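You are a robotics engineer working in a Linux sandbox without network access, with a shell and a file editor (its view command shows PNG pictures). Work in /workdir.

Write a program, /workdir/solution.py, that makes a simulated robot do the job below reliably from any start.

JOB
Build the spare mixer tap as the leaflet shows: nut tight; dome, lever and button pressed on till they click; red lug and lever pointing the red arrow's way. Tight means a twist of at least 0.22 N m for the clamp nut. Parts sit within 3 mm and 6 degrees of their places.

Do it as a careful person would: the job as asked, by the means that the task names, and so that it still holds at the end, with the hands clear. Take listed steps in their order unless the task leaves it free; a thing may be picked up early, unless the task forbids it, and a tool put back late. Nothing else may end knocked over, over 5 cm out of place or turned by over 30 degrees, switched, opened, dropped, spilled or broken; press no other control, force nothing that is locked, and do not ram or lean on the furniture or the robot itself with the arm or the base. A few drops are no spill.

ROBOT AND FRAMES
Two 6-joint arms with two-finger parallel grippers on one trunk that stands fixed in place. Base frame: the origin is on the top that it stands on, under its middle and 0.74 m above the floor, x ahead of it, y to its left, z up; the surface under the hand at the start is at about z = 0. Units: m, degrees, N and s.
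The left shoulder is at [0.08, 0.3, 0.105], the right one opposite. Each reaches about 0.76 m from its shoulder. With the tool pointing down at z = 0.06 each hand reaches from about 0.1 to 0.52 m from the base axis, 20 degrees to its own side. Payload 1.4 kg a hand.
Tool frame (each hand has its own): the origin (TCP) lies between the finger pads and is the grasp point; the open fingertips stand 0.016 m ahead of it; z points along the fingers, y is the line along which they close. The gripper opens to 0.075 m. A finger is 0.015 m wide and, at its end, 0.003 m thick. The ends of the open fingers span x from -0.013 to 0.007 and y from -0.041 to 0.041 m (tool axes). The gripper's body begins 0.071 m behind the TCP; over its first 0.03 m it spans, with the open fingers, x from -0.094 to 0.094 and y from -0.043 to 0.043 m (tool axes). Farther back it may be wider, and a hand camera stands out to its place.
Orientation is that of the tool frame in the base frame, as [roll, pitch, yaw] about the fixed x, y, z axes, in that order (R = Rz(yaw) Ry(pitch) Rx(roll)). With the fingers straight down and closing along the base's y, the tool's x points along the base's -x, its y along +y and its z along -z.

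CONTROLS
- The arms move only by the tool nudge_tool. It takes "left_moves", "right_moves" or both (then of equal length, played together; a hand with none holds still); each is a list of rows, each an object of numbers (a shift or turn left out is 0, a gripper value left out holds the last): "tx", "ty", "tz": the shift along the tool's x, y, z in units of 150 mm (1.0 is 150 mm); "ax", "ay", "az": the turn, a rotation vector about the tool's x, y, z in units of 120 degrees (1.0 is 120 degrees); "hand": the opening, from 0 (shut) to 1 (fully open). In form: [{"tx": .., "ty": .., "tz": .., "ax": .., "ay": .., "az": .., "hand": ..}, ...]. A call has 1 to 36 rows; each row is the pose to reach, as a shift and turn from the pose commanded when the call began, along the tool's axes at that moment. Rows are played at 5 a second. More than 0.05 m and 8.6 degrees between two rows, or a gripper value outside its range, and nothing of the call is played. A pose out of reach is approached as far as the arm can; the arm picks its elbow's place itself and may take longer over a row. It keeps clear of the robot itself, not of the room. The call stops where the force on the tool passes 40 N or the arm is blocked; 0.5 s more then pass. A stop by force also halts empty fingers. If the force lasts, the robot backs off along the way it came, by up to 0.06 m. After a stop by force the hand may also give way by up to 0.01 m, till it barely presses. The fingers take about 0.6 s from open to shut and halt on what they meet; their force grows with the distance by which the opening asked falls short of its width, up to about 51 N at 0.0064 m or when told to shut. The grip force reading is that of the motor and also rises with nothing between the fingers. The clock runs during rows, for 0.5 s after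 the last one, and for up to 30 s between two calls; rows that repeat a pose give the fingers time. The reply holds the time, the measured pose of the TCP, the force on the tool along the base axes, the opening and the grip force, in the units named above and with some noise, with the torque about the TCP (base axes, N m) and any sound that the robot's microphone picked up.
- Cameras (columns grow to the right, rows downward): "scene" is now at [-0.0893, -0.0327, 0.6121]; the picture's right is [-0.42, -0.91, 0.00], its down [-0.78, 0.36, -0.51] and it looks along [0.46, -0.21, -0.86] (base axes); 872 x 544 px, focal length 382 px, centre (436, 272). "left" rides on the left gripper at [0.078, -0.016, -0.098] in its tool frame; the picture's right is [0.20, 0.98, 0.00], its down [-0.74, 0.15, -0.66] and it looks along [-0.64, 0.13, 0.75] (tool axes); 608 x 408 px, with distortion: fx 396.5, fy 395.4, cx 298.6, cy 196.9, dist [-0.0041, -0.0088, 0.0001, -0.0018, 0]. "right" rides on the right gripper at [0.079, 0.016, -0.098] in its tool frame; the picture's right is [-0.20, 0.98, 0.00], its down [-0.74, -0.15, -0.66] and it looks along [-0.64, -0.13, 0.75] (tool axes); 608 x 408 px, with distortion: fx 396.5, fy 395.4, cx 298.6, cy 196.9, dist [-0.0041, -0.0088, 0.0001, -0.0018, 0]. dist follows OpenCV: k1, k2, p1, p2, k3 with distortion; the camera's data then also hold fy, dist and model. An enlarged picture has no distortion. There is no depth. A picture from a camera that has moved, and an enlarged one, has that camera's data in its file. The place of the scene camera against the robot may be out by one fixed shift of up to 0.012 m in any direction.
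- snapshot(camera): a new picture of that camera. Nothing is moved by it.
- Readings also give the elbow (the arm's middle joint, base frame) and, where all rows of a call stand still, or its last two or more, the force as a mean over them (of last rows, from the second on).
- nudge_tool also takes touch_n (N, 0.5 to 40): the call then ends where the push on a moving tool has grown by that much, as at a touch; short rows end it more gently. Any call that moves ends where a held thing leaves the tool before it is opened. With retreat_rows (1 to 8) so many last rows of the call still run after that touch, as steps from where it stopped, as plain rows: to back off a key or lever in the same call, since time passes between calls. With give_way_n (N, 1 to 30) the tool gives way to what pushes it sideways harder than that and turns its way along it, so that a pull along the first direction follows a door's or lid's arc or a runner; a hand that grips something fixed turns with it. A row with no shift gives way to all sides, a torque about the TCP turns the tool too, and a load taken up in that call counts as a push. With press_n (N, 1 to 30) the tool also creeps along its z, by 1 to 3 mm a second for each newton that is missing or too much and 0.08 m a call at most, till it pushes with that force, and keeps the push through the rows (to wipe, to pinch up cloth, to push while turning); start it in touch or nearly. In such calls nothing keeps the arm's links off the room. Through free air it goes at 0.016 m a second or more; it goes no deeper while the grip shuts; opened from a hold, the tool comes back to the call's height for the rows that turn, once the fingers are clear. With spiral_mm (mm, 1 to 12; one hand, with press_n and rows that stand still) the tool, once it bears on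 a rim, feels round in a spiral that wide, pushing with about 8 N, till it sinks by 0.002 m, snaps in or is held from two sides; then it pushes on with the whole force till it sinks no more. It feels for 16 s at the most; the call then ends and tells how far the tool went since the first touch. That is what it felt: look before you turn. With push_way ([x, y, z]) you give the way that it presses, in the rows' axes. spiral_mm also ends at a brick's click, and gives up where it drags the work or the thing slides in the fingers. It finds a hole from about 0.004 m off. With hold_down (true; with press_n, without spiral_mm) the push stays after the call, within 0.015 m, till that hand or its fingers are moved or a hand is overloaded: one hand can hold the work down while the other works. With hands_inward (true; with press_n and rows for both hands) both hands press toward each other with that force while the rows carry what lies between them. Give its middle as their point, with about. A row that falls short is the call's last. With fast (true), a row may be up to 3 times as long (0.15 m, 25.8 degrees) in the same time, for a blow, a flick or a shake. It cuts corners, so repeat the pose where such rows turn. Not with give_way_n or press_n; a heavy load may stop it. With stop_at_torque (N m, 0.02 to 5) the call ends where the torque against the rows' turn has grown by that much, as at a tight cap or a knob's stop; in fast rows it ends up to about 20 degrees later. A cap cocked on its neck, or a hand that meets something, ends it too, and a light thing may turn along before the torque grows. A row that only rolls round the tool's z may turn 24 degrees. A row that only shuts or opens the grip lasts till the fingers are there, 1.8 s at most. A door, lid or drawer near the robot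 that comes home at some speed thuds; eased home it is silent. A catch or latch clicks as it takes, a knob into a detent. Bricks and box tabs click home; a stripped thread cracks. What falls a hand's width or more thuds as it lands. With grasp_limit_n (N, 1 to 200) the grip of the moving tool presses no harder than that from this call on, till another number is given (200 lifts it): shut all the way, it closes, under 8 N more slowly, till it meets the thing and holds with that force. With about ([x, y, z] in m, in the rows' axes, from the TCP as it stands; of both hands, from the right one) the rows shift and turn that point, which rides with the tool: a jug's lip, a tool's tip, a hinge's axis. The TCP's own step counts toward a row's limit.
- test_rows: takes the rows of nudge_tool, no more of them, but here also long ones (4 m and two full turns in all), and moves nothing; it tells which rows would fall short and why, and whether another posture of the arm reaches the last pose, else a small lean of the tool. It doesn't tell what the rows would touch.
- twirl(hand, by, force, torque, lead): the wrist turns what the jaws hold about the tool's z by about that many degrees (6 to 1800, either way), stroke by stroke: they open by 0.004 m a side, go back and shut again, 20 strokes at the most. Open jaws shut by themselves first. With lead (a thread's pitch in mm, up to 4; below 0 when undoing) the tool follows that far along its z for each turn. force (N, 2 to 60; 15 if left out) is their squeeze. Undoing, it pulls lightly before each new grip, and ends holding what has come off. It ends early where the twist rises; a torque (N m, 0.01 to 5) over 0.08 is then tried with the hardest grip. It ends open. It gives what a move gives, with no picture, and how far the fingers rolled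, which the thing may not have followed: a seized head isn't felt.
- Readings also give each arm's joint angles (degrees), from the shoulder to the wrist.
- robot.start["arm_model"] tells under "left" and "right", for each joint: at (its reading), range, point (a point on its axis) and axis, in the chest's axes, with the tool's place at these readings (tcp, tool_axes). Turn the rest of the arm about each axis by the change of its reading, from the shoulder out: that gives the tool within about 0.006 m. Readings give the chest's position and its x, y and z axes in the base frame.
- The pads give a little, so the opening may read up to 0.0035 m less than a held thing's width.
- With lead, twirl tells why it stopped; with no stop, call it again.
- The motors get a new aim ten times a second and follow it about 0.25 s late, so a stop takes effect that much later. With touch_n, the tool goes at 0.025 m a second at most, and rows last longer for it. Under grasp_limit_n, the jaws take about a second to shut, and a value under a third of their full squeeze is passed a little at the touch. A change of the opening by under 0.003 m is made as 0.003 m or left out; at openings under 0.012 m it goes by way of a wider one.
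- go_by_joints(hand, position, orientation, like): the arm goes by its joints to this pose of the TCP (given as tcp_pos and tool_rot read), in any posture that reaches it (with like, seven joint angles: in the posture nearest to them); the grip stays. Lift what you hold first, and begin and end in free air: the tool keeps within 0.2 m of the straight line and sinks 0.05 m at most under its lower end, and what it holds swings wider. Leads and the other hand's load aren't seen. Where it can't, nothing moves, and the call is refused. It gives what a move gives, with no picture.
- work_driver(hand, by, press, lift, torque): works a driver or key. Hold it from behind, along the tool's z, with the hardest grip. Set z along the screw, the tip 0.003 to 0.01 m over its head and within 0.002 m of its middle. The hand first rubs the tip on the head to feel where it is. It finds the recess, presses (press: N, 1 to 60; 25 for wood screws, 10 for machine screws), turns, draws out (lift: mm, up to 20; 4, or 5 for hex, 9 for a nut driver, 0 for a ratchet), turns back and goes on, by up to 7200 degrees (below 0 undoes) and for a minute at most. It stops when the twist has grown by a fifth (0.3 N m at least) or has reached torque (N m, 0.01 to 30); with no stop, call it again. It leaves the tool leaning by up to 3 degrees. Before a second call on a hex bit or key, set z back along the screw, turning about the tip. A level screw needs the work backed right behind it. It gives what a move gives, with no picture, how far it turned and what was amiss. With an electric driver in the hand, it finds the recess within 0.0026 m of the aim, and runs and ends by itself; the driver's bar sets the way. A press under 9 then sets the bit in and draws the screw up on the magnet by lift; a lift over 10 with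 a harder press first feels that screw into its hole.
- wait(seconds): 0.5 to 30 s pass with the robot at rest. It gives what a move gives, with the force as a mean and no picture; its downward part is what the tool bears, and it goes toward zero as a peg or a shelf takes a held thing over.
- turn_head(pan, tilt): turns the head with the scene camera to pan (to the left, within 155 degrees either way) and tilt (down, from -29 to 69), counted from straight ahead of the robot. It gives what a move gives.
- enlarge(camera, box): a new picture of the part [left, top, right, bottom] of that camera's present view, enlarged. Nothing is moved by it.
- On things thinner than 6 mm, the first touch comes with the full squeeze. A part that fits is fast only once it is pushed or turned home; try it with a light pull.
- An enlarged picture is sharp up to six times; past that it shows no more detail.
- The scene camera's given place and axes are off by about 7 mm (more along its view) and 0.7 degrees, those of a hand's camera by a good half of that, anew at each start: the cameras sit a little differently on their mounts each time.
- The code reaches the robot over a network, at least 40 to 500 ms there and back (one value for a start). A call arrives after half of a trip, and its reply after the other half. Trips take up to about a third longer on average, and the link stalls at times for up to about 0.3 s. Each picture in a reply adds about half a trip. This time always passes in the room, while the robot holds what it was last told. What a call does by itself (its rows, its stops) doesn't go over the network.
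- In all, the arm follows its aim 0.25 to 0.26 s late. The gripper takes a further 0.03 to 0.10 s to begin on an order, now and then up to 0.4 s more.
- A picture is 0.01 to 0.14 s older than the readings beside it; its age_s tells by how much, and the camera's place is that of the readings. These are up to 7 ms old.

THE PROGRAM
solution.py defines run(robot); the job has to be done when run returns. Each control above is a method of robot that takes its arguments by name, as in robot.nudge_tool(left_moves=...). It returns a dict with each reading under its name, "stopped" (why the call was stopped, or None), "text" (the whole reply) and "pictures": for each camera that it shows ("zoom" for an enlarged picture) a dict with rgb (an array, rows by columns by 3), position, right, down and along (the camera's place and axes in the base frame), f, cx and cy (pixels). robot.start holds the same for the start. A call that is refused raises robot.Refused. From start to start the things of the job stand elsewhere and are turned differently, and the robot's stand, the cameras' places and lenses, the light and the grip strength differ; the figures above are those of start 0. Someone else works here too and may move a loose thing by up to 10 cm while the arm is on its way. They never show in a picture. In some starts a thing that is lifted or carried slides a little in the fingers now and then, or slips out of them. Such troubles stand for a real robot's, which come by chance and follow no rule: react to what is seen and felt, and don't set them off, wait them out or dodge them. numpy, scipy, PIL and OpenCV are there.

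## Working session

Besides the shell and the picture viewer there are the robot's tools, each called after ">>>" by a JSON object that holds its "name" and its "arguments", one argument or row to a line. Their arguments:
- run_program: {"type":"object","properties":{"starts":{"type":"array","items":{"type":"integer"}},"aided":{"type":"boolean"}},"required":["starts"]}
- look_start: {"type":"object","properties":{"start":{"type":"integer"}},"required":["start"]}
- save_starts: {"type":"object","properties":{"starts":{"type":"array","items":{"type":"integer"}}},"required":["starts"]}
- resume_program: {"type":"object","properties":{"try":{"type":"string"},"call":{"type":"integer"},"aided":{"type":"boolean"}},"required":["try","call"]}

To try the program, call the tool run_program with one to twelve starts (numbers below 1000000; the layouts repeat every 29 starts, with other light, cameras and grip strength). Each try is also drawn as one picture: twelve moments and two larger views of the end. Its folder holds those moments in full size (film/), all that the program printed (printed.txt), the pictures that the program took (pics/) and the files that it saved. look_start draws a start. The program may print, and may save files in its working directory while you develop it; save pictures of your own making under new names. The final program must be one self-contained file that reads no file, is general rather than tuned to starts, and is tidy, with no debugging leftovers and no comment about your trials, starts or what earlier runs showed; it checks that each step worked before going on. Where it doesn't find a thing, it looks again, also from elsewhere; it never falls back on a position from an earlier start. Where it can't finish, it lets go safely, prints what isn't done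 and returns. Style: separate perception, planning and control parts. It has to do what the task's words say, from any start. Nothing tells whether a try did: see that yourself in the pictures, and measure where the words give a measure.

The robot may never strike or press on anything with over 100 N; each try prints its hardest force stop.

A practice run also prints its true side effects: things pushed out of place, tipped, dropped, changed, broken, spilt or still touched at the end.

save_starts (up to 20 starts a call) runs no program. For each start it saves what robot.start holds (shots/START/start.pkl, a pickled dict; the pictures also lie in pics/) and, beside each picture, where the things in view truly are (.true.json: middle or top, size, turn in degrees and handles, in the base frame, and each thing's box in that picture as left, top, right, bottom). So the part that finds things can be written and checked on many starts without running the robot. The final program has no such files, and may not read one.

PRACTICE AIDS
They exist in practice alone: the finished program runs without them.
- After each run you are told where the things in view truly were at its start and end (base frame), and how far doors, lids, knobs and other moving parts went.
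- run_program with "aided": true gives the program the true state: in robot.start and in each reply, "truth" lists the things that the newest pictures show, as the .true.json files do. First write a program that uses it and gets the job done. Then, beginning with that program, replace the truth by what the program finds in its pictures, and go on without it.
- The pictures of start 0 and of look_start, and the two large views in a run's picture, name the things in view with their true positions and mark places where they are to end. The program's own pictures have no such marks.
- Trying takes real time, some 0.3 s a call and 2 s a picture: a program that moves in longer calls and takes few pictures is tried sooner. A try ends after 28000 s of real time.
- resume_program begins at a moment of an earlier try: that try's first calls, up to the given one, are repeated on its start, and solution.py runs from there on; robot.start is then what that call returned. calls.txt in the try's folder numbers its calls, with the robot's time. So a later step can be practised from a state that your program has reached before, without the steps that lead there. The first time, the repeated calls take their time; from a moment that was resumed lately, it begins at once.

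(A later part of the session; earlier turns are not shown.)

```bash
cd /workdir; cat src/a_geometry.py src/b_shapes.py
```

```text
import math

import cv2
import numpy as np
from scipy.optimize import least_squares
from scipy.sparse.csgraph import dijkstra
from scipy.spatial import ConvexHull
from scipy.spatial.transform import Rotation

# ======================================================================================
# GEOMETRY: poses are 4x4 matrices, lengths are metres, angles are radians
# ======================================================================================

MM = 0.001
DEG = math.pi / 180
UP = np.array([0.0, 0.0, 1.0])


def pose(position=(0, 0, 0), rotation=None):
    T = np.eye(4)
    T[:3, 3] = position
    if rotation is not None:
        T[:3, :3] = rotation
    return T


def shift(x=0.0, y=0.0, z=0.0):
    return pose((x, y, z))


def turn_x(a):
    c, s = math.cos(a), math.sin(a)
    return np.array([[1, 0, 0, 0], [0, c, -s, 0], [0, s, c, 0], [0, 0, 0, 1.0]])


def turn_y(a):
    c, s = math.cos(a), math.sin(a)
    return np.array([[c, 0, s, 0], [0, 1, 0, 0], [-s, 0, c, 0], [0, 0, 0, 1.0]])


def turn_z(a):
    c, s = math.cos(a), math.sin(a)
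    return np.array([[c, -s, 0, 0], [s, c, 0, 0], [0, 0, 1, 0], [0, 0, 0, 1.0]])


def twist(x):
    """Pose from six numbers: a shift and a rotation vector."""
    return pose(x[:3], cv2.Rodrigues(np.array(x[3:6], float))[0])


def untwist(T):
    return np.r_[T[:3, 3], Rotation.from_matrix(T[:3, :3]).as_rotvec()]


def inv(T):
    return pose(-T[:3, :3].T @ T[:3, 3], T[:3, :3].T)


def apply(T, points):
    return np.asarray(points) @ T[:3, :3].T + T[:3, 3]


def carried(T, points):
    """The points (n x 3) under each pose of a stack."""
    return points @ np.swapaxes(T[..., :3, :3], -1, -2) + T[..., None, :3, 3]


def moved(T, x):
    """T shifted and turned about its own origin, along the axes of its parent frame."""
    D = twist(x)
    return pose(T[:3, 3] + D[:3, 3], D[:3, :3] @ T[:3, :3])


def offset(A, B):
    """The six numbers with which moved() takes A to B."""
    return np.r_[B[:3, 3] - A[:3, 3], Rotation.from_matrix(B[:3, :3] @ A[:3, :3].T).as_rotvec()]


def raised(T, height):
    return shift(z=height) @ T


def unit(v):
    return v / (np.linalg.norm(v, axis=-1, keepdims=True) + 1e-12)


def norm(v):
    return float(np.linalg.norm(v))


def wrap(a):
    return (a + math.pi) % (2 * math.pi) - math.pi


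def yaw_of(T):
    return math.atan2(T[1, 0] - T[0, 1], T[0, 0] + T[1, 1])


def tilt_of(T):
    return math.acos(min(1.0, max(-1.0, T[2, 2])))


class Mesh:
    """Closed or open triangle surface that knows which of its edges show in a picture."""

    def __init__(self, vertices, faces, lines=(), crease=50 * DEG):
        self.vertices, self.faces = np.array(vertices, float), np.array(faces, int).reshape(-1, 3)
        a, b, c = self.vertices[self.faces].transpose(1, 0, 2)
        self.normals = unit(np.cross(b - a, c - a))
        owners = {}
        for k, face in enumerate(self.faces.tolist()):
            for i in range(3):
                owners.setdefault(tuple(sorted((face[i], face[i - 1]))), []).append(k)
        self.edges = np.array(list(owners), int).reshape(-1, 2)
        self.sides = np.array([(o[0], o[-1]) for o in owners.values()], int).reshape(-1, 2)
        bend = (self.normals[self.sides[:, 0]] * self.normals[self.sides[:, 1]]).sum(1)
        drawn = {tuple(sorted(line)) for line in lines}
        self.sharp = (bend < math.cos(crease)) | np.array([e in drawn for e in owners])

    def __add__(self, other):
        both = object.__new__(Mesh)
        count = len(self.vertices)
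        both.vertices = np.vstack([self.vertices, other.vertices])
        both.faces = np.vstack([self.faces, other.faces + count])
        both.normals = np.vstack([self.normals, other.normals])
        both.edges = np.vstack([self.edges, other.edges + count])
        both.sides = np.vstack([self.sides, other.sides + len(self.faces)])
        both.sharp = np.r_[self.sharp, other.sharp]
        return both

    def at(self, T):
        placed = object.__new__(Mesh)
        placed.__dict__.update(self.__dict__, vertices=apply(T, self.vertices), normals=self.normals @ T[:3, :3].T)
        return placed

    def facing(self, eye):
        return ((eye - self.vertices[self.faces[:, 0]]) * self.normals).sum(1) > 0

    def outline(self, eye):
        """Vertex pairs of the creases and contours that face the eye."""
        front = self.facing(eye)[self.sides]
        return self.edges[(front[:, 0] != front[:, 1]) | (self.sharp & front.any(1))]

    def hides(self, eye, points, gap=0.8 * MM):
        """Which of the points lie behind this surface, seen from the eye."""
        a, b, c = (self.vertices[self.faces[self.facing(eye)]] - eye).transpose(1, 0, 2)
        rays = points - eye
        volume = (a * np.cross(b, c)).sum(1)
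        u, v, w = (rays.astype(np.float32) @ (np.cross(p, q) / volume[:, None]).T.astype(np.float32)
                   for p, q in ((b, c), (c, a), (a, b)))
        beyond = 1 + gap / np.linalg.norm(rays, axis=1, keepdims=True)
        return ((u > 1e-5) & (v > 1e-5) & (w > 1e-5) & (u + v + w > beyond)).any(1)


def loft(loops, drawn=(), caps=True, crease=50 * DEG):
    """Skin over loops of equal length, each anticlockwise seen from the next; drawn loops always show."""
    count = len(loops[0])
    faces = []
    for base in range(0, count * (len(loops) - 1), count):
        for i in range(count):
            j = (i + 1) % count
            faces += [(base + i, base + j, base + count + j), (base + i, base + count + j, base + count + i)]
    if caps:
        last = count * (len(loops) - 1)
        for i in range(1, count - 1):
            faces += [(0, i + 1, i), (last, last + i, last + i + 1)]
    lines = [(k * count + i, k * count + (i + 1) % count) for k in drawn for i in range(count)]
    return Mesh(np.vstack(loops), faces, lines, crease)


def lathe(profile, drawn=(), caps=True, sides=40, crease=50 * DEG):
    """Turned body from (radius, height) pairs in millimetres, outside upward and inside downward."""
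    a = np.arange(sides) * 2 * math.pi / sides
    grow = MM * (1 + (math.pi / sides) ** 2 / 3)
    return loft([np.c_[r * grow * np.cos(a), r * grow * np.sin(a), np.full(sides, z * MM)] for r, z in profile],
                drawn, caps, crease)


def prism(outline, low, high):
    """Upright prism over a convex anticlockwise outline, in millimetres."""
    return loft([np.c_[outline, np.full(len(outline), z)] * MM for z in (low, high)])


def box(x0, x1, y0, y1, z0, z1):
    return prism([(x0, y0), (x1, y0), (x1, y1), (x0, y1)], z0, z1)


def hull(points, crease=25 * DEG):
    """Convex body round points in millimetres."""
    points = np.array(points, float) * MM
    body = ConvexHull(points)
    faces = body.simplices.copy()
    a, b, c = points[faces].transpose(1, 0, 2)
    flipped = (np.cross(b - a, c - a) * body.equations[:, :3]).sum(1) < 0
    faces[flipped] = faces[flipped, ::-1]
    return Mesh(points, faces, crease=crease)


# ======================================================================================
# SHAPES of the parts, the fixtures and the fingers, in millimetres
# A part's frame has its origin under its axis and x toward its lug, handle or nozzle.
# ======================================================================================

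def block(x0, x1, y0, y1, z0, z1, rounding=0.0):
    """Solid for collision tests: (pose, half sizes, radius of the upright corners)."""
    low, high = np.array([x0, y0, z0]) * MM, np.array([x1, y1, z1]) * MM
    return pose((low + high) / 2), (high - low) / 2, rounding * MM


def disc(radius, z0, z1, x=0.0, y=0.0):
    return block(x - radius, x + radius, y - radius, y + radius, z0, z1, radius)


def rod(a, b, radius):
    """Round solid between two (x, z) points."""
    (x0, z0), (x1, z1) = a, b
    T = shift((x0 + x1) / 2 * MM, 0, (z0 + z1) / 2 * MM) @ turn_y(math.atan2(x1 - x0, z1 - z0))
    return T, np.array([radius, radius, math.hypot(x1 - x0, z1 - z0) / 2 + 1]) * MM, radius * MM


def placed(solids, T):
    return [(T @ where, half, rounding) for where, half, rounding in solids]


def stadium(half_width, half_length):
    a = np.linspace(0, math.pi, 17)
    end = np.c_[half_width * np.cos(a), half_length - half_width + half_width * np.sin(a)]
    return np.vstack([end, -end])


def slab(levels):
    """Plate with round ends, from (half width, half length, height) levels."""
    return loft([np.c_[stadium(w, n), np.full(34, z)] * MM for w, n, z in levels], crease=60 * DEG)


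def hole(radius, top, y=0.0):
    """Rim of a hole in a flat face."""
    return lathe([(radius + 0.3, top + 0.05), (radius, top + 0.05)], drawn=(1,), caps=False).at(shift(y=y * MM))


def pipe(path, hub, sides=20):
    """Bent pipe along (x, z, radius) stations that grows out of an upright hub of that radius."""
    path = np.array(path, float)
    runs = unit(np.diff(path[:, :2], axis=0))
    tangents = unit(np.vstack([runs[:1], runs[1:] + runs[:-1], runs[-1:]]))
    a = np.arange(sides) * 2 * math.pi / sides
    loops = [np.c_[x - tz * r * np.sin(a), r * np.cos(a), z + tx * r * np.sin(a)]
             for (x, z, r), (tx, tz) in zip(path, tangents)]
    loops[0] += np.outer(np.sqrt(hub ** 2 - loops[0][:, 1] ** 2) - loops[0][:, 0], (1, 0, runs[0, 1] / runs[0, 0]))
    return loft([loop * MM for loop in loops], caps=False, crease=70 * DEG)


class Shape:
    """What a thing looks like (mesh) and what it is in the way of (solids)."""

    def __init__(self, name, mesh, solids, weight=0.0, balance=(0, 0, 0)):
        self.name, self.mesh, self.solids = name, mesh, solids
        self.weight, self.balance = weight, np.array(balance) * MM
        self.top = float(mesh.vertices[:, 2].max())
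        self.middle = (mesh.vertices.min(0) + mesh.vertices.max(0)) / 2
        self.radius = float(np.linalg.norm(mesh.vertices - self.middle, axis=1).max())
        self.skin = np.vstack([skin_of(solid) for solid in solids])


def skin_of(solid):
    """Points spread over the rims of a solid."""
    T, half, rounding = solid
    a = np.arange(8) * math.pi / 4 + math.pi / 8
    way = np.c_[np.cos(a), np.sin(a)]
    corners = np.sign(way) * (half[:2] - rounding) + way * rounding
    rim = np.vstack([np.linspace(p, q, max(1, int(norm(p - q) / 0.025)), endpoint=False)
                     for p, q in zip(corners, np.roll(corners, 1, axis=0))])
    heights = np.linspace(-half[2], half[2], 2 + int(half[2] / 0.02))
    return apply(T, np.vstack([np.c_[rim, np.full(len(rim), z)] for z in heights]))


DECK = 40.9
POST_TOP = 127.0
PIN_Y = 95.75
SPOUT_PATH = [(24, 20.9, 11.2), (62, 51.0, 11.8), (100, 83.5, 13.1), (120, 97.6, 13.6), (140, 106.5, 15.6),
              (156, 111.8, 17.4), (164.5, 111.0, 17.8), (170.7, 105.6, 17.3), (177.9, 92.5, 16.6)]


def board_mesh():
    mesh = box(-80, 80, -150, 150, 4.3, DECK) + lathe(
        [(18.75, DECK), (18.75, 68.2), (18.75, 70.7), (18.75, 97.3), (18.75, 99.7), (18.75, 112.3), (17.8, 113.3),
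         (17.8, 124.2), (16.5, POST_TOP), (14.9, POST_TOP), (14.3, 126.2), (14.3, 102)],
        drawn=(1, 2, 3, 4, 10), crease=80 * DEG)
    for side in (-1, 1):
        mesh += box(13.8, 17.6, *sorted((side * 3.6, side * 6.0)), 113.1, 127.2)
        mesh += lathe([(2.77, DECK), (2.77, DECK + 6.7), (1.2, DECK + 10.7)], sides=12).at(shift(y=side * PIN_Y * MM))
    arrow = np.array([(53.5, -11, DECK + 0.1), (73.5, 0, DECK + 0.1), (53.5, 11, DECK + 0.1)]) * MM
    return mesh + Mesh(arrow, [(0, 1, 2)], [(0, 1), (1, 2), (0, 2)])


def lever_mesh():
    hub = lathe([(18.05, 0), (18.05, 17.2), (16.07, 21.4), (3.8, 22.2), (3.8, 26.4), (3.0, 27.4)],
                drawn=(2,), crease=70 * DEG)
    stations = [(16, 7.66, 14.2, 17.2), (62.8, 6.4, 28.1, 31), (68, 3.7, 28.9, 33)]
    return hub + loft([np.array([(x, -y, a), (x, y, a), (x, y, b), (x, -y, b)]) * MM for x, y, a, b in stations])


def leaflet_mesh():
    return loft([np.array([(-96.5, y, 0), (37, y, 265), (96.5, y, 0)]) * MM for y in (-210, 210)], crease=20 * DEG)


BOARD = Shape("board", board_mesh(),
              [block(-80, 80, -150, 150, 0, DECK), disc(18.75, DECK, POST_TOP),
               disc(3, DECK, DECK + 11, y=PIN_Y), disc(3, DECK, DECK + 11, y=-PIN_Y)])
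LEAFLET = Shape("leaflet", leaflet_mesh(),
                placed([block(0, 40, -212, 212, -5, 299)], shift(x=-98 * MM) @ turn_y(26.8 * DEG))
                + [block(-20, 98, -212, 212, 0, 150)])
STAND = Shape("spout stand", box(-36, 194, -36, 36, 0, 14) + lathe([(17.5, 14), (17.5, 57)]),
              [block(-36, 194, -36, 36, 0, 14), disc(17.5, 14, 57)])
REST = Shape("plate rest", box(-85, 85, 58, 70, 0, 14) + box(-85, 85, -70, -58, 0, 14),
             [block(-85, 85, 58, 70, 0, 14), block(-85, 85, -70, -58, 0, 14), block(-7, 7, -60, 60, 0, 10)])
GASKET = Shape("gasket",
               slab([(28, 127, 0), (28, 127, 4)]) + hole(19.4, 4) + hole(3.5, 4, y=PIN_Y) + hole(3.5, 4, y=-PIN_Y),
               [block(-28, 28, -127, 127, 0, 4, 28)], weight=0.4)
PLATE = Shape("deck plate", slab([(27.5, 126, 0), (27.5, 126, 7.5), (26.6, 125.1, 10), (24.5, 123, 11)]) + hole(19.4, 11),
              [block(-27.5, 27.5, -126, 126, 0, 11, 27.5)], weight=1.5)
RING = Shape("bearing ring",
             lathe([(19, 7.2), (19, 0.9), (19.8, 0), (23.5, 0), (24, 0.6), (24, 7.5), (23.5, 8), (19.8, 8), (19, 7.2)],
                   drawn=(0, 5, 6, 7), caps=False, crease=60 * DEG),
             [disc(24, 0, 8)])
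SPOUT = Shape("spout",
              lathe([(19.25, 39.9), (19.25, 1.1), (24.7, 1.1), (24.7, 41), (20.4, 41), (19.25, 39.9)],
                    drawn=(0, 4), caps=False, crease=80 * DEG) + pipe(SPOUT_PATH, 24.7),
              [disc(24.7, 0, 41)] + [rod(a[:2], b[:2], (a[2] + b[2]) / 2) for a, b in zip(SPOUT_PATH, SPOUT_PATH[1:])],
              weight=3.5, balance=(100, 0, 75))
CARTRIDGE = Shape("cartridge",
                  lathe([(14, 0), (14, 25.6), (13.2, 26.4), (9.1, 26.4), (9.1, 31), (8.3, 31.8)],
                        drawn=(1,), crease=80 * DEG)
                  + box(-3.5, 3.5, -5.1, 5.1, 31.8, 51.5) + box(13, 17.3, -2.9, 2.9, 9, 21),
                  [disc(14, 0, 26.4), disc(9.1, 26.4, 31.8), block(-3.5, 3.5, -5.1, 5.1, 31.8, 51.5),
                   block(13, 17.3, -2.9, 2.9, 9, 21)], weight=0.3)
NUT = Shape("clamp nut", lathe([(21.4, 0), (21.4, 16.6), (20.3, 17.7), (9.6, 17.7), (9.6, 13.7)],
                               drawn=(2, 3, 4), crease=80 * DEG), [disc(21.5, 0, 18)], weight=0.4)
DOME = Shape("dome", lathe([(25, 0), (25, 16), (24.2, 21.5), (21.2, 24.2), (17, 25.7), (9.7, 25.7), (9.7, 20.9)],
                           crease=80 * DEG), [disc(25, 0, 26)], weight=0.6)
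LEVER = Shape("lever", lever_mesh(), [disc(18, 0, 22), disc(3.8, 22, 27.4), rod((16, 15.7), (68, 31), 7)],
              weight=0.6)
BUTTON = Shape("button", lathe([(8.5, 0), (8.5, 8.2), (5, 9.9), (0.3, 10.5)], drawn=(1,), crease=80 * DEG),
               [disc(8.5, 0, 10.5)])

# Sections of a finger: z, back edge x, inner face y at the back and at the front, outer face y at the front.
FINGER_SECTIONS = [(-62.8, -95.4, 4.7, 3.8, 21.4), (-50, -93.2, 3.5, 3.1, 21.5), (-40, -57.1, 2.5, 2.5, 17.5),
                   (-28, -43.3, 1.2, 1.7, 12.6), (-16, -30.7, 0, 1, 7.55), (-6, -24, 0, 1, 5.07),
                   (4, -17.1, 0, 1, 3.56), (16.4, -5.1, 0, 0.7, 1.3)]
FINGER_FRONT = 6.5
FINGERTIP = np.array([1.0, 0.0, 16.3]) * MM
FULL_OPENING = 75 * MM


def finger_mesh(side):
    loops = [np.array([(back, y_back, z), (FINGER_FRONT, y_front, z), (FINGER_FRONT, outer, z),
                       (back, min(outer, y_back + 10), z)]) for z, back, y_back, y_front, outer in FINGER_SECTIONS]
    return loft([(loop * (1, side, 1))[::side] * MM for loop in loops])


FINGERS = {side: finger_mesh(side) for side in (1, -1)}


def fingers_at(opening):
    return FINGERS[1].at(shift(y=opening / 2)) + FINGERS[-1].at(shift(y=-opening / 2))
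```

```bash
cd /workdir; cat src/c_vision.py src/d_kinematics.py
```

```text
# ======================================================================================
# PERCEPTION: pictures, and fitting the outline of a known shape to their edges
# ======================================================================================

class View:
    """A picture with its lens; T is the camera's pose in the base frame as far as it is known."""

    def __init__(self, picture):
        self.rgb = np.ascontiguousarray(picture["rgb"][:, :, :3]).astype(np.uint8)
        self.height, self.width = self.rgb.shape[:2]
        self.focal = np.array([picture["f"], picture.get("fy", picture["f"])], float)
        self.centre = np.array([picture["cx"], picture["cy"]], float) - 0.5
        self.dist = np.array(picture.get("dist", np.zeros(5)), float)
        u, _, vt = np.linalg.svd(np.array([picture["right"], picture["down"], picture["along"]], float).T)
        self.T = self.told = pose(picture["position"], u @ vt)
        self._slopes = None

    def pixels(self, points):
        """Pixels of points given in the camera's frame."""
        xy = points[..., :2] / np.maximum(points[..., 2:], 1e-3)
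        if self.dist.any():
            k1, k2, p1, p2, k3 = self.dist
            x, y = xy[..., 0], xy[..., 1]
            r2 = np.minimum(x * x + y * y, 1.5)
            gain = 1 + r2 * (k1 + r2 * (k2 + r2 * k3))
            xy = np.stack([x * gain + 2 * p1 * x * y + p2 * (r2 + 2 * x * x),
                           y * gain + 2 * p2 * x * y + p1 * (r2 + 2 * y * y)], -1)
        return xy * self.focal + self.centre

    def project(self, points):
        return self.pixels(apply(inv(self.T), points))

    def inside(self, uv, border=3):
        return ((uv >= border) & (uv <= (self.width - 1 - border, self.height - 1 - border))).all(-1)

    def on_plane(self, uv, height):
        """Base-frame points at that height which show at these pixels."""
        xy = (np.asarray(uv, float) - self.centre) / self.focal
        rays = np.concatenate([xy, np.ones_like(xy[..., :1])], -1) @ self.T[:3, :3].T
        return self.T[:3, 3] + rays * (height - self.T[2, 3]) / np.minimum(rays[..., 2:], -1e-3)

    def slopes(self):
        """Colour gradients along x and y, and the size of the grain in them."""
        if self._slopes is None:
            smooth = cv2.GaussianBlur(np.sqrt(self.rgb.astype(np.float32) + 12) * 20, (0, 0), 0.9)
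            gx, gy = (cv2.Scharr(smooth, -1, dx, 1 - dx, scale=1 / 32) for dx in (1, 0))
            grain = max(0.25, float(np.median(np.linalg.norm(gx[::5, ::5], axis=2))))
            self._slopes = gx, gy, grain
        return self._slopes

    def edges_across(self, uv, normals, reach):
        """For each point the offsets and strengths (0 to 1) of the edges along its normal."""
        gx, gy, grain = self.slopes()
        steps = np.arange(-reach - 1, reach + 2, dtype=np.float32)
        where = (uv[:, None] + normals[:, None] * steps[:, None]).astype(np.float32)
        sx, sy = (cv2.remap(g, where, None, cv2.INTER_LINEAR) for g in (gx, gy))
        nx, ny = normals[:, 0, None, None], normals[:, 1, None, None]
        across = np.linalg.norm(sx * nx + sy * ny, axis=2)
        along = np.linalg.norm(sx * ny - sy * nx, axis=2)[:, 1:-1]
        before, here, after = across[:, :-2], across[:, 1:-1], across[:, 2:]
        peak = (here >= before) & (here > after)
        offsets = steps[1:-1] + np.where(peak, 0.5 * (before - after) / np.minimum(before - 2 * here + after, -1e-6), 0)
        clear = np.maximum(here - 1.5 * along - grain, 0)
        return offsets, peak * clear / (clear + 4 * grain)


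class Trace:
    """Points on the visible outline of a mesh at pose T (camera frame), evenly spaced in the picture."""

    def __init__(self, view, mesh, T, blockers=(), count=260):
        eye = inv(T)[:3, 3]
        pairs = mesh.outline(eye)
        ends = apply(T, mesh.vertices[pairs])
        ahead = (ends[:, :, 2] > 0.02).any(1)
        pairs, ends = pairs[ahead], ends[ahead]
        depth = np.maximum(ends[:, :, 2].mean(1), 0.05)
        span = np.linalg.norm(np.cross(ends[:, 1] - ends[:, 0], unit(ends.mean(1))), axis=1) / depth * view.focal[0]
        total = np.r_[0, np.cumsum(span)]
        spacing = min(max(total[-1] / (1.6 * count), 1.5), 9.0)
        marks = np.arange(spacing / 2, total[-1], spacing)
        k = np.searchsorted(total, marks) - 1
        self.pairs, self.share = pairs[k], ((marks - total[k]) / span[k])[:, None]
        points = apply(T, self.points(mesh))
        keep = view.inside(view.pixels(points)) & (points[:, 2] > 0.02)
        for other, where in ((mesh, T), *blockers):
            back = inv(where)
            if keep.any():
                keep[keep] = ~other.hides(back[:3, 3], apply(back, points[keep]))
        self.pairs, self.share, points = self.pairs[keep], self.share[keep], points[keep]
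        self.uv = view.pixels(points)
        run = unit(mesh.vertices[self.pairs[:, 1]] - mesh.vertices[self.pairs[:, 0]]) @ T[:3, :3].T
        tangents = unit(view.pixels(points + 1e-4 * run) - self.uv)
        self.normals = np.c_[-tangents[:, 1], tangents[:, 0]]
        self.spacing = spacing

    def points(self, mesh):
        return mesh.vertices[self.pairs[:, 0]] * (1 - self.share) + mesh.vertices[self.pairs[:, 1]] * self.share


class Fit:
    """Adjusts parameters until the outlines of meshes lie on the edges in pictures.

    scene(x) gives (view, mesh, pose in the camera's frame) for each thing to be matched; spread is how far
    each parameter is expected to lie from zero; blockers are (mesh, pose) that only hide things.
    """

    def __init__(self, scene, spread, blockers=(), start=None):
        self.scene, self.spread, self.blockers = scene, np.array(spread, float), list(blockers)
        self.x = np.zeros(len(spread)) if start is None else np.array(start, float)
        self.information = np.diag(self.spread ** -2)
        self.support, self.supports, self.count = 0.0, [], 0

    def _linearise(self):
        things = self.scene(self.x)
        traces = [Trace(view, mesh, T, [(m, W) for v, m, W in things if v is view and m is not mesh] + self.blockers)
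                  for view, mesh, T in things]
        columns = []
        for step in np.eye(len(self.x)) * 1e-5:
            columns.append(np.vstack([view.pixels(apply(T, trace.points(mesh))) - trace.uv
                                      for (view, mesh, T), trace in zip(self.scene(self.x + step), traces)]) / 1e-5)
        return things, traces, np.stack(columns, -1)

    def slide(self, reach):
        """Finds the shift in the (one) picture that best lays the outlines on its edges, and takes it up."""
        things, traces, motion = self._linearise()
        if len(motion) < 12:
            return self
        gx, gy, grain = things[0][0].slopes()
        scale = max(1, int(reach / 22))
        size = np.sqrt((gx ** 2 + gy ** 2).sum(2))
        weight = 1 / (size + 5 * grain) ** 2
        field = np.dstack([((gx ** 2 - gy ** 2).sum(2)) * weight, 2 * (gx * gy).sum(2) * weight])
        field = cv2.GaussianBlur(field, (0, 0), 0.8 + 0.7 * scale)[::scale, ::scale]
        r = int(reach / scale) + 1
        field = np.pad(field, ((r, r + 1), (r, r + 1), (0, 0)))
        uv = np.round(np.vstack([t.uv for t in traces]) / scale).astype(int)
        nx, ny = np.vstack([t.normals for t in traces]).T
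        score = np.zeros((2 * r + 1, 2 * r + 1), np.float32)
        for (u, v), way in zip(uv, np.c_[nx * nx - ny * ny, 2 * nx * ny].astype(np.float32)):
            score += field[v:v + 2 * r + 1, u:u + 2 * r + 1] @ way
        rows, cols = np.mgrid[-r:r + 1, -r:r + 1]
        best = np.unravel_index(np.argmax(score * (1 - 0.15 * (rows ** 2 + cols ** 2) / r ** 2)), score.shape)
        J = motion.reshape(-1, len(self.x))
        wanted = np.tile([cols[best] * scale, rows[best] * scale], len(uv))
        self.x += np.linalg.solve(J.T @ J / len(J) + np.diag(self.spread ** -2), J.T @ wanted / len(J))
        return self

    def settle(self, reach=6.0, finest=0.7):
        """Draws the outlines onto the nearest edges, first loosely and then tightly."""
        prior = np.diag(self.spread ** -2)
        width = reach / 2
        while True:
            things, traces, motion = self._linearise()
            if len(motion) < 12:
                self.support, self.supports, self.count = 0.0, [0.0] * len(things), 0
                return self
            J = np.einsum("nk,nkp->np", np.vstack([t.normals for t in traces]), motion)
            found = [view.edges_across(t.uv, t.normals, int(3 * width + 2)) for (view, _, _), t in zip(things, traces)
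                     if len(t.uv)]
            offsets, strength = (np.vstack(f) for f in zip(*found))
            step = np.zeros(len(self.x))
            for sigma in np.maximum(width * np.array([1, 1, 0.85, 0.7, 0.6, 0.5]), finest):
                miss = offsets - (J @ step)[:, None]
                odds = strength * np.exp(-0.5 * (miss / sigma) ** 2)
                trust = odds / (odds.sum(1, keepdims=True) + 0.12)
                weight = trust.sum(1) / (sigma ** 2 * 12)
                self.information = J.T @ (J * weight[:, None]) + prior
                pull = J.T @ ((trust * miss).sum(1) / (sigma ** 2 * 12)) - prior @ (self.x + step)
                step += np.linalg.solve(self.information, pull)
            self.x += step
            if width <= 1.5 * finest:
                break
            width *= 0.55
        miss = np.abs(offsets - (J @ step)[:, None])
        hit = ((miss < 1.8 * finest) & (strength > 0.2)).any(1)
        parts = np.split(hit, np.cumsum([len(t.uv) for t in traces])[:-1])
        self.support, self.count = float(hit.mean()), int(hit.sum())
        self.supports = [float(p.mean()) if len(p) else 0.0 for p in parts]
        self.traces, self.hits = traces, parts
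        return self

    def doubt(self):
        return np.sqrt(np.diag(np.linalg.inv(self.information)))


# ======================================================================================
# KINEMATICS of one arm in the frame of its own base; all functions take stacks of inputs
# ======================================================================================

ARM_BASES = {"left": shift(0.06, 0.3, 0.105), "right": shift(0.06, -0.3, 0.105)}
SHOULDER, UPPER_ARM, FOREARM, WRIST = 0.02, 0.264, (0.245, 0.06), 0.074
TOOL_OFFSET = np.array([0.044, 0.0, 0.1663])
TOOL_AXES = np.array([[0, 0, 1.0], [0, 1, 0], [-1, 0, 0]])
JOINT_LOW = np.array([-140, -80, -68, -88, -88, -118]) * DEG
JOINT_HIGH = np.array([140, 110, 66, 88, 88, 118]) * DEG
JOINT_STIFFNESS = np.array([80, 80, 80, 10, 10, 10.0])


def turns(axis, angles):
    """Stack of rotation matrices about the x (0), y (1) or z (2) axis."""
    R = np.zeros(np.shape(angles) + (3, 3))
    i, j = (axis + 1) % 3, (axis + 2) % 3
    R[..., axis, axis] = 1
    R[..., i, i] = R[..., j, j] = np.cos(angles)
    R[..., j, i] = np.sin(angles)
    R[..., i, j] = -R[..., j, i]
    return R


def forward(q):
    """Tool pose, the points of shoulder, elbow, forearm end and wrist, and the axis of the fifth joint."""
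    swing, upper, fore, pitch = q[..., 0], q[..., 1], q[..., 1:3].sum(-1), q[..., 1:4].sum(-1)
    out = np.cumsum([SHOULDER + 0 * upper, UPPER_ARM * np.sin(upper),
                     FOREARM[0] * np.cos(fore) + FOREARM[1] * np.sin(fore), WRIST * np.cos(pitch)], axis=0)
    high = np.cumsum([0 * upper, UPPER_ARM * np.cos(upper),
                      FOREARM[1] * np.cos(fore) - FOREARM[0] * np.sin(fore), -WRIST * np.sin(pitch)], axis=0)
    points = np.moveaxis(np.stack([out * np.cos(swing), out * np.sin(swing), high], -1), 0, -2)
    link = turns(2, swing) @ turns(1, pitch)
    T = np.zeros(q.shape[:-1] + (4, 4))
    T[..., :3, :3] = link @ turns(2, q[..., 4]) @ turns(0, q[..., 5]) @ TOOL_AXES
    T[..., :3, 3] = points[..., 3, :] + T[..., :3, :3] @ TOOL_OFFSET
    T[..., 3, 3] = 1
    return T, points, link[..., 2]


def inverse(T, stretch=False):
    """Joint angles for tool poses; where they are out of reach, not-a-number or else the arm stretched."""
    R = T[..., :3, :3]
    wrist = T[..., :3, 3] - R @ TOOL_OFFSET
    swing = np.arctan2(wrist[..., 1], wrist[..., 0])
    M = turns(2, -swing) @ R @ TOOL_AXES.T
    pitch = np.arctan2(-M[..., 2, 0], M[..., 0, 0])
    out = np.hypot(wrist[..., 0], wrist[..., 1]) - SHOULDER - WRIST * np.cos(pitch)
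    high = wrist[..., 2] + WRIST * np.sin(pitch)
    fore = math.hypot(*FOREARM)
    cosine = (out ** 2 + high ** 2 - UPPER_ARM ** 2 - fore ** 2) / (2 * UPPER_ARM * fore)
    bend = np.arccos(np.where(np.abs(cosine) <= 1, cosine, 1.0 if stretch else np.nan))
    upper = np.arctan2(out, high) - np.arctan2(fore * np.sin(bend), UPPER_ARM + fore * np.cos(bend))
    elbow = bend - math.pi / 2 + math.atan2(FOREARM[1], FOREARM[0])
    return np.stack([swing, upper, elbow, pitch - upper - elbow, np.arcsin(np.clip(M[..., 1, 0], -1, 1)),
                     np.arctan2(-M[..., 1, 2], M[..., 1, 1])], -1)


def joint_margin(q):
    """Least distance of any joint from its end, or of the wrist from where the first joint would lose its say."""
    upper, fore, pitch = q[..., 1], q[..., 1:3].sum(-1), q[..., 1:4].sum(-1)
    out = SHOULDER + UPPER_ARM * np.sin(upper) + FOREARM[0] * np.cos(fore) + FOREARM[1] * np.sin(fore) \
        + WRIST * np.cos(pitch)
    return np.nan_to_num(np.minimum(np.minimum(q - JOINT_LOW, JOINT_HIGH - q).min(-1), (out - 0.05) / 0.25), nan=-9.0)


def jacobian(q, point):
    """For each joint, the shift of a point that rides on the tool and the tool's turn (6 x 6)."""
    T, points, fifth = forward(q)
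    level = np.stack([-np.sin(q[..., 0]), np.cos(q[..., 0]), 0 * q[..., 0]], -1)
    axes = np.stack([UP + 0 * level, level, level, level, fifth, T[..., :3, 2]], -2)
    levers = point[..., None, :] - np.concatenate([0 * points[..., :1, :], points, points[..., 3:, :]], -2)
    return np.concatenate([np.cross(axes, levers), axes], -1)


def strain(q, wrench):
    """How far the soft joints have to be asked beyond q for a force and a torque at the tool's origin."""
    return jacobian(q, forward(q)[0][..., :3, 3]) @ wrench / JOINT_STIFFNESS


def tool_axes(heading, lean):
    """Tool pose with the fingers down, leaning forward toward the heading."""
    return turn_z(heading) @ turn_y(-lean) @ np.diag([-1.0, 1, -1, 1])


def hand_balls():
    """Balls (x, y, z, radius in metres) that cover the hand, and which finger (-1, 0, 1) moves each."""
    finger = [(5, 1.3, 15, 1.4), (-4, 1.3, 15, 1.4), (5, 1.6, 9, 1.7), (-9, 1.6, 9, 1.7), (4.5, 2.2, 2, 2.3),
              (-16, 2.2, 2, 2.3), (3.5, 3, -7, 3.1), (-22, 3, -7, 3.1), (2.5, 4.2, -17, 4.3), (-14, 4.2, -17, 4.3),
              (-29, 4.2, -17, 4.3), (0.5, 7.2, -29, 6), (-20, 7, -29, 6), (-39, 7, -29, 6), (-1, 10.5, -42, 8),
              (-28, 10, -42, 8), (-54, 9, -45, 7), (-72, 9, -50, 7), (-3, 13, -59, 10), (-30, 13, -59, 10),
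              (-60, 13, -59, 10), (-89, 10, -55, 8)]
    body = [(x, y, -78, 12) for x in (-2, -23, -44, -65, -86) for y in (-34, 0, 34)]
    body += [(-44, 0, -105, 32), (-84, 0, -98, 20), (-44, 0, -140, 32), (5, 0, -121, 10), (30, 0, -119, 13),
             (55, 0, -117, 16), (87, 14, -111, 23), (87, -14, -111, 23)]
    balls = np.array(finger + [(x, -y, z, r) for x, y, z, r in finger] + body) * MM
    return balls, np.repeat([1, -1, 0], [len(finger), len(finger), len(body)])


HAND_BALLS, BALL_FINGER = hand_balls()
# Balls on the links: shares of shoulder, elbow, forearm end and wrist, offset along the fifth joint, radius.
LINK_BALLS = np.array([(0.75, 0.25, 0, 0, 0, 0.045), (0.5, 0.5, 0, 0, 0, 0.045), (0.25, 0.75, 0, 0, 0, 0.045),
                       (0, 1, 0, 0, 0, 0.06), (0, 0.75, 0.25, 0, 0, 0.065), (0, 0.5, 0.5, 0, 0, 0.055),
                       (0, 0.25, 0.75, 0, 0, 0.045), (0, 0, 1, 0, 0, 0.045), (0, 0, 0, 1, 0, 0.04),
                       (0, 0, 0, 1, 0.06, 0.042)])
SIGHTING_WEIGHTS = 1 / np.array([0.5 * MM] * 3 + [0.0018] * 3)


def hand_ball_centres(T, opening):
    return carried(T, HAND_BALLS[:, :3] + np.multiply.outer(np.multiply.outer(opening, BALL_FINGER), (0, 0.5, 0)))


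class ArmModel:
    """One arm as it truly stands: its base, joint zeros and camera mount differ from what it reports."""

    SPREAD = np.r_[0.015, 0.008, 0.004, 0.012, 0.015, 0.012,
                   1e-4, 0.008, 0.008, 0.05, 0.05, 0.05,
                   0.0005, 0.0005, 0.0005, 0.004, 0.004, 0.004]

    def __init__(self, side, mount):
        self.side, self.seen_mount, self.sightings = side, mount, []
        self.adopt(np.zeros(len(self.SPREAD)))

    def adopt(self, x):
        self.x = x
        self.base, self.zeros, self.mount = moved(ARM_BASES[self.side], x[:6]), x[6:12], moved(self.seen_mount, x[12:])

    def tool(self, q):
        """True tool poses at these joint readings."""
        return self.base @ forward(q + self.zeros)[0]

    def joints(self, T):
        """Joint readings at which the tool truly has these poses."""
        return inverse(inv(self.base) @ T) - self.zeros

    def margin(self, q):
        return np.minimum(joint_margin(q), joint_margin(q + self.zeros))

    def balls(self, q, opening):
        """Centres and radii of the balls that cover hand and links."""
        T, points, fifth = forward(q + self.zeros)
        hand = hand_ball_centres(T, opening)
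        links = LINK_BALLS[:, :4] @ points + LINK_BALLS[:, 4:5] * fifth[..., None, :]
        return apply(self.base, np.concatenate([hand, links], -2)), np.r_[HAND_BALLS[:, 3], LINK_BALLS[:, 5]]

    def sensitivity(self, q, point):
        """How much each unknown shows, in standard errors, in a view of a point from each set of joints."""
        x, cameras = self.x, []
        for step in np.vstack([0 * x, np.diag(self.SPREAD) * 0.01]):
            self.adopt(x + step)
            cameras.append(self.tool(q) @ self.mount)
        self.adopt(x)
        D = np.array(cameras[1:]) @ np.linalg.inv(cameras[0])
        effect = np.concatenate([D[..., :3, :3] @ point + D[..., :3, 3] - point, D[..., (2, 0, 1), (1, 2, 0)]], -1)
        return (effect * SIGHTING_WEIGHTS * 100).transpose(1, 2, 0)

    def learn(self, q, seen, truth, weights):
        """Takes in that a thing with the pose truth showed at the pose seen (camera frame), and refits."""
        self.sightings.append((q, seen, truth, weights))
        qs, seens, truths, weights = (np.array(column) for column in zip(*self.sightings))

        def misses(x):
            self.adopt(x)
            T = self.tool(qs) @ self.mount @ seens
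            turn = Rotation.from_matrix(T[:, :3, :3] @ truths[:, :3, :3].transpose(0, 2, 1)).as_rotvec()
            miss = (np.c_[T[:, :3, 3] - truths[:, :3, 3], turn] * weights).ravel()
            return np.r_[miss / (1 + (miss / 2.5) ** 2) ** 0.25, x / self.SPREAD]

        self.adopt(least_squares(misses, self.x, x_scale=self.SPREAD, max_nfev=15).x)
```

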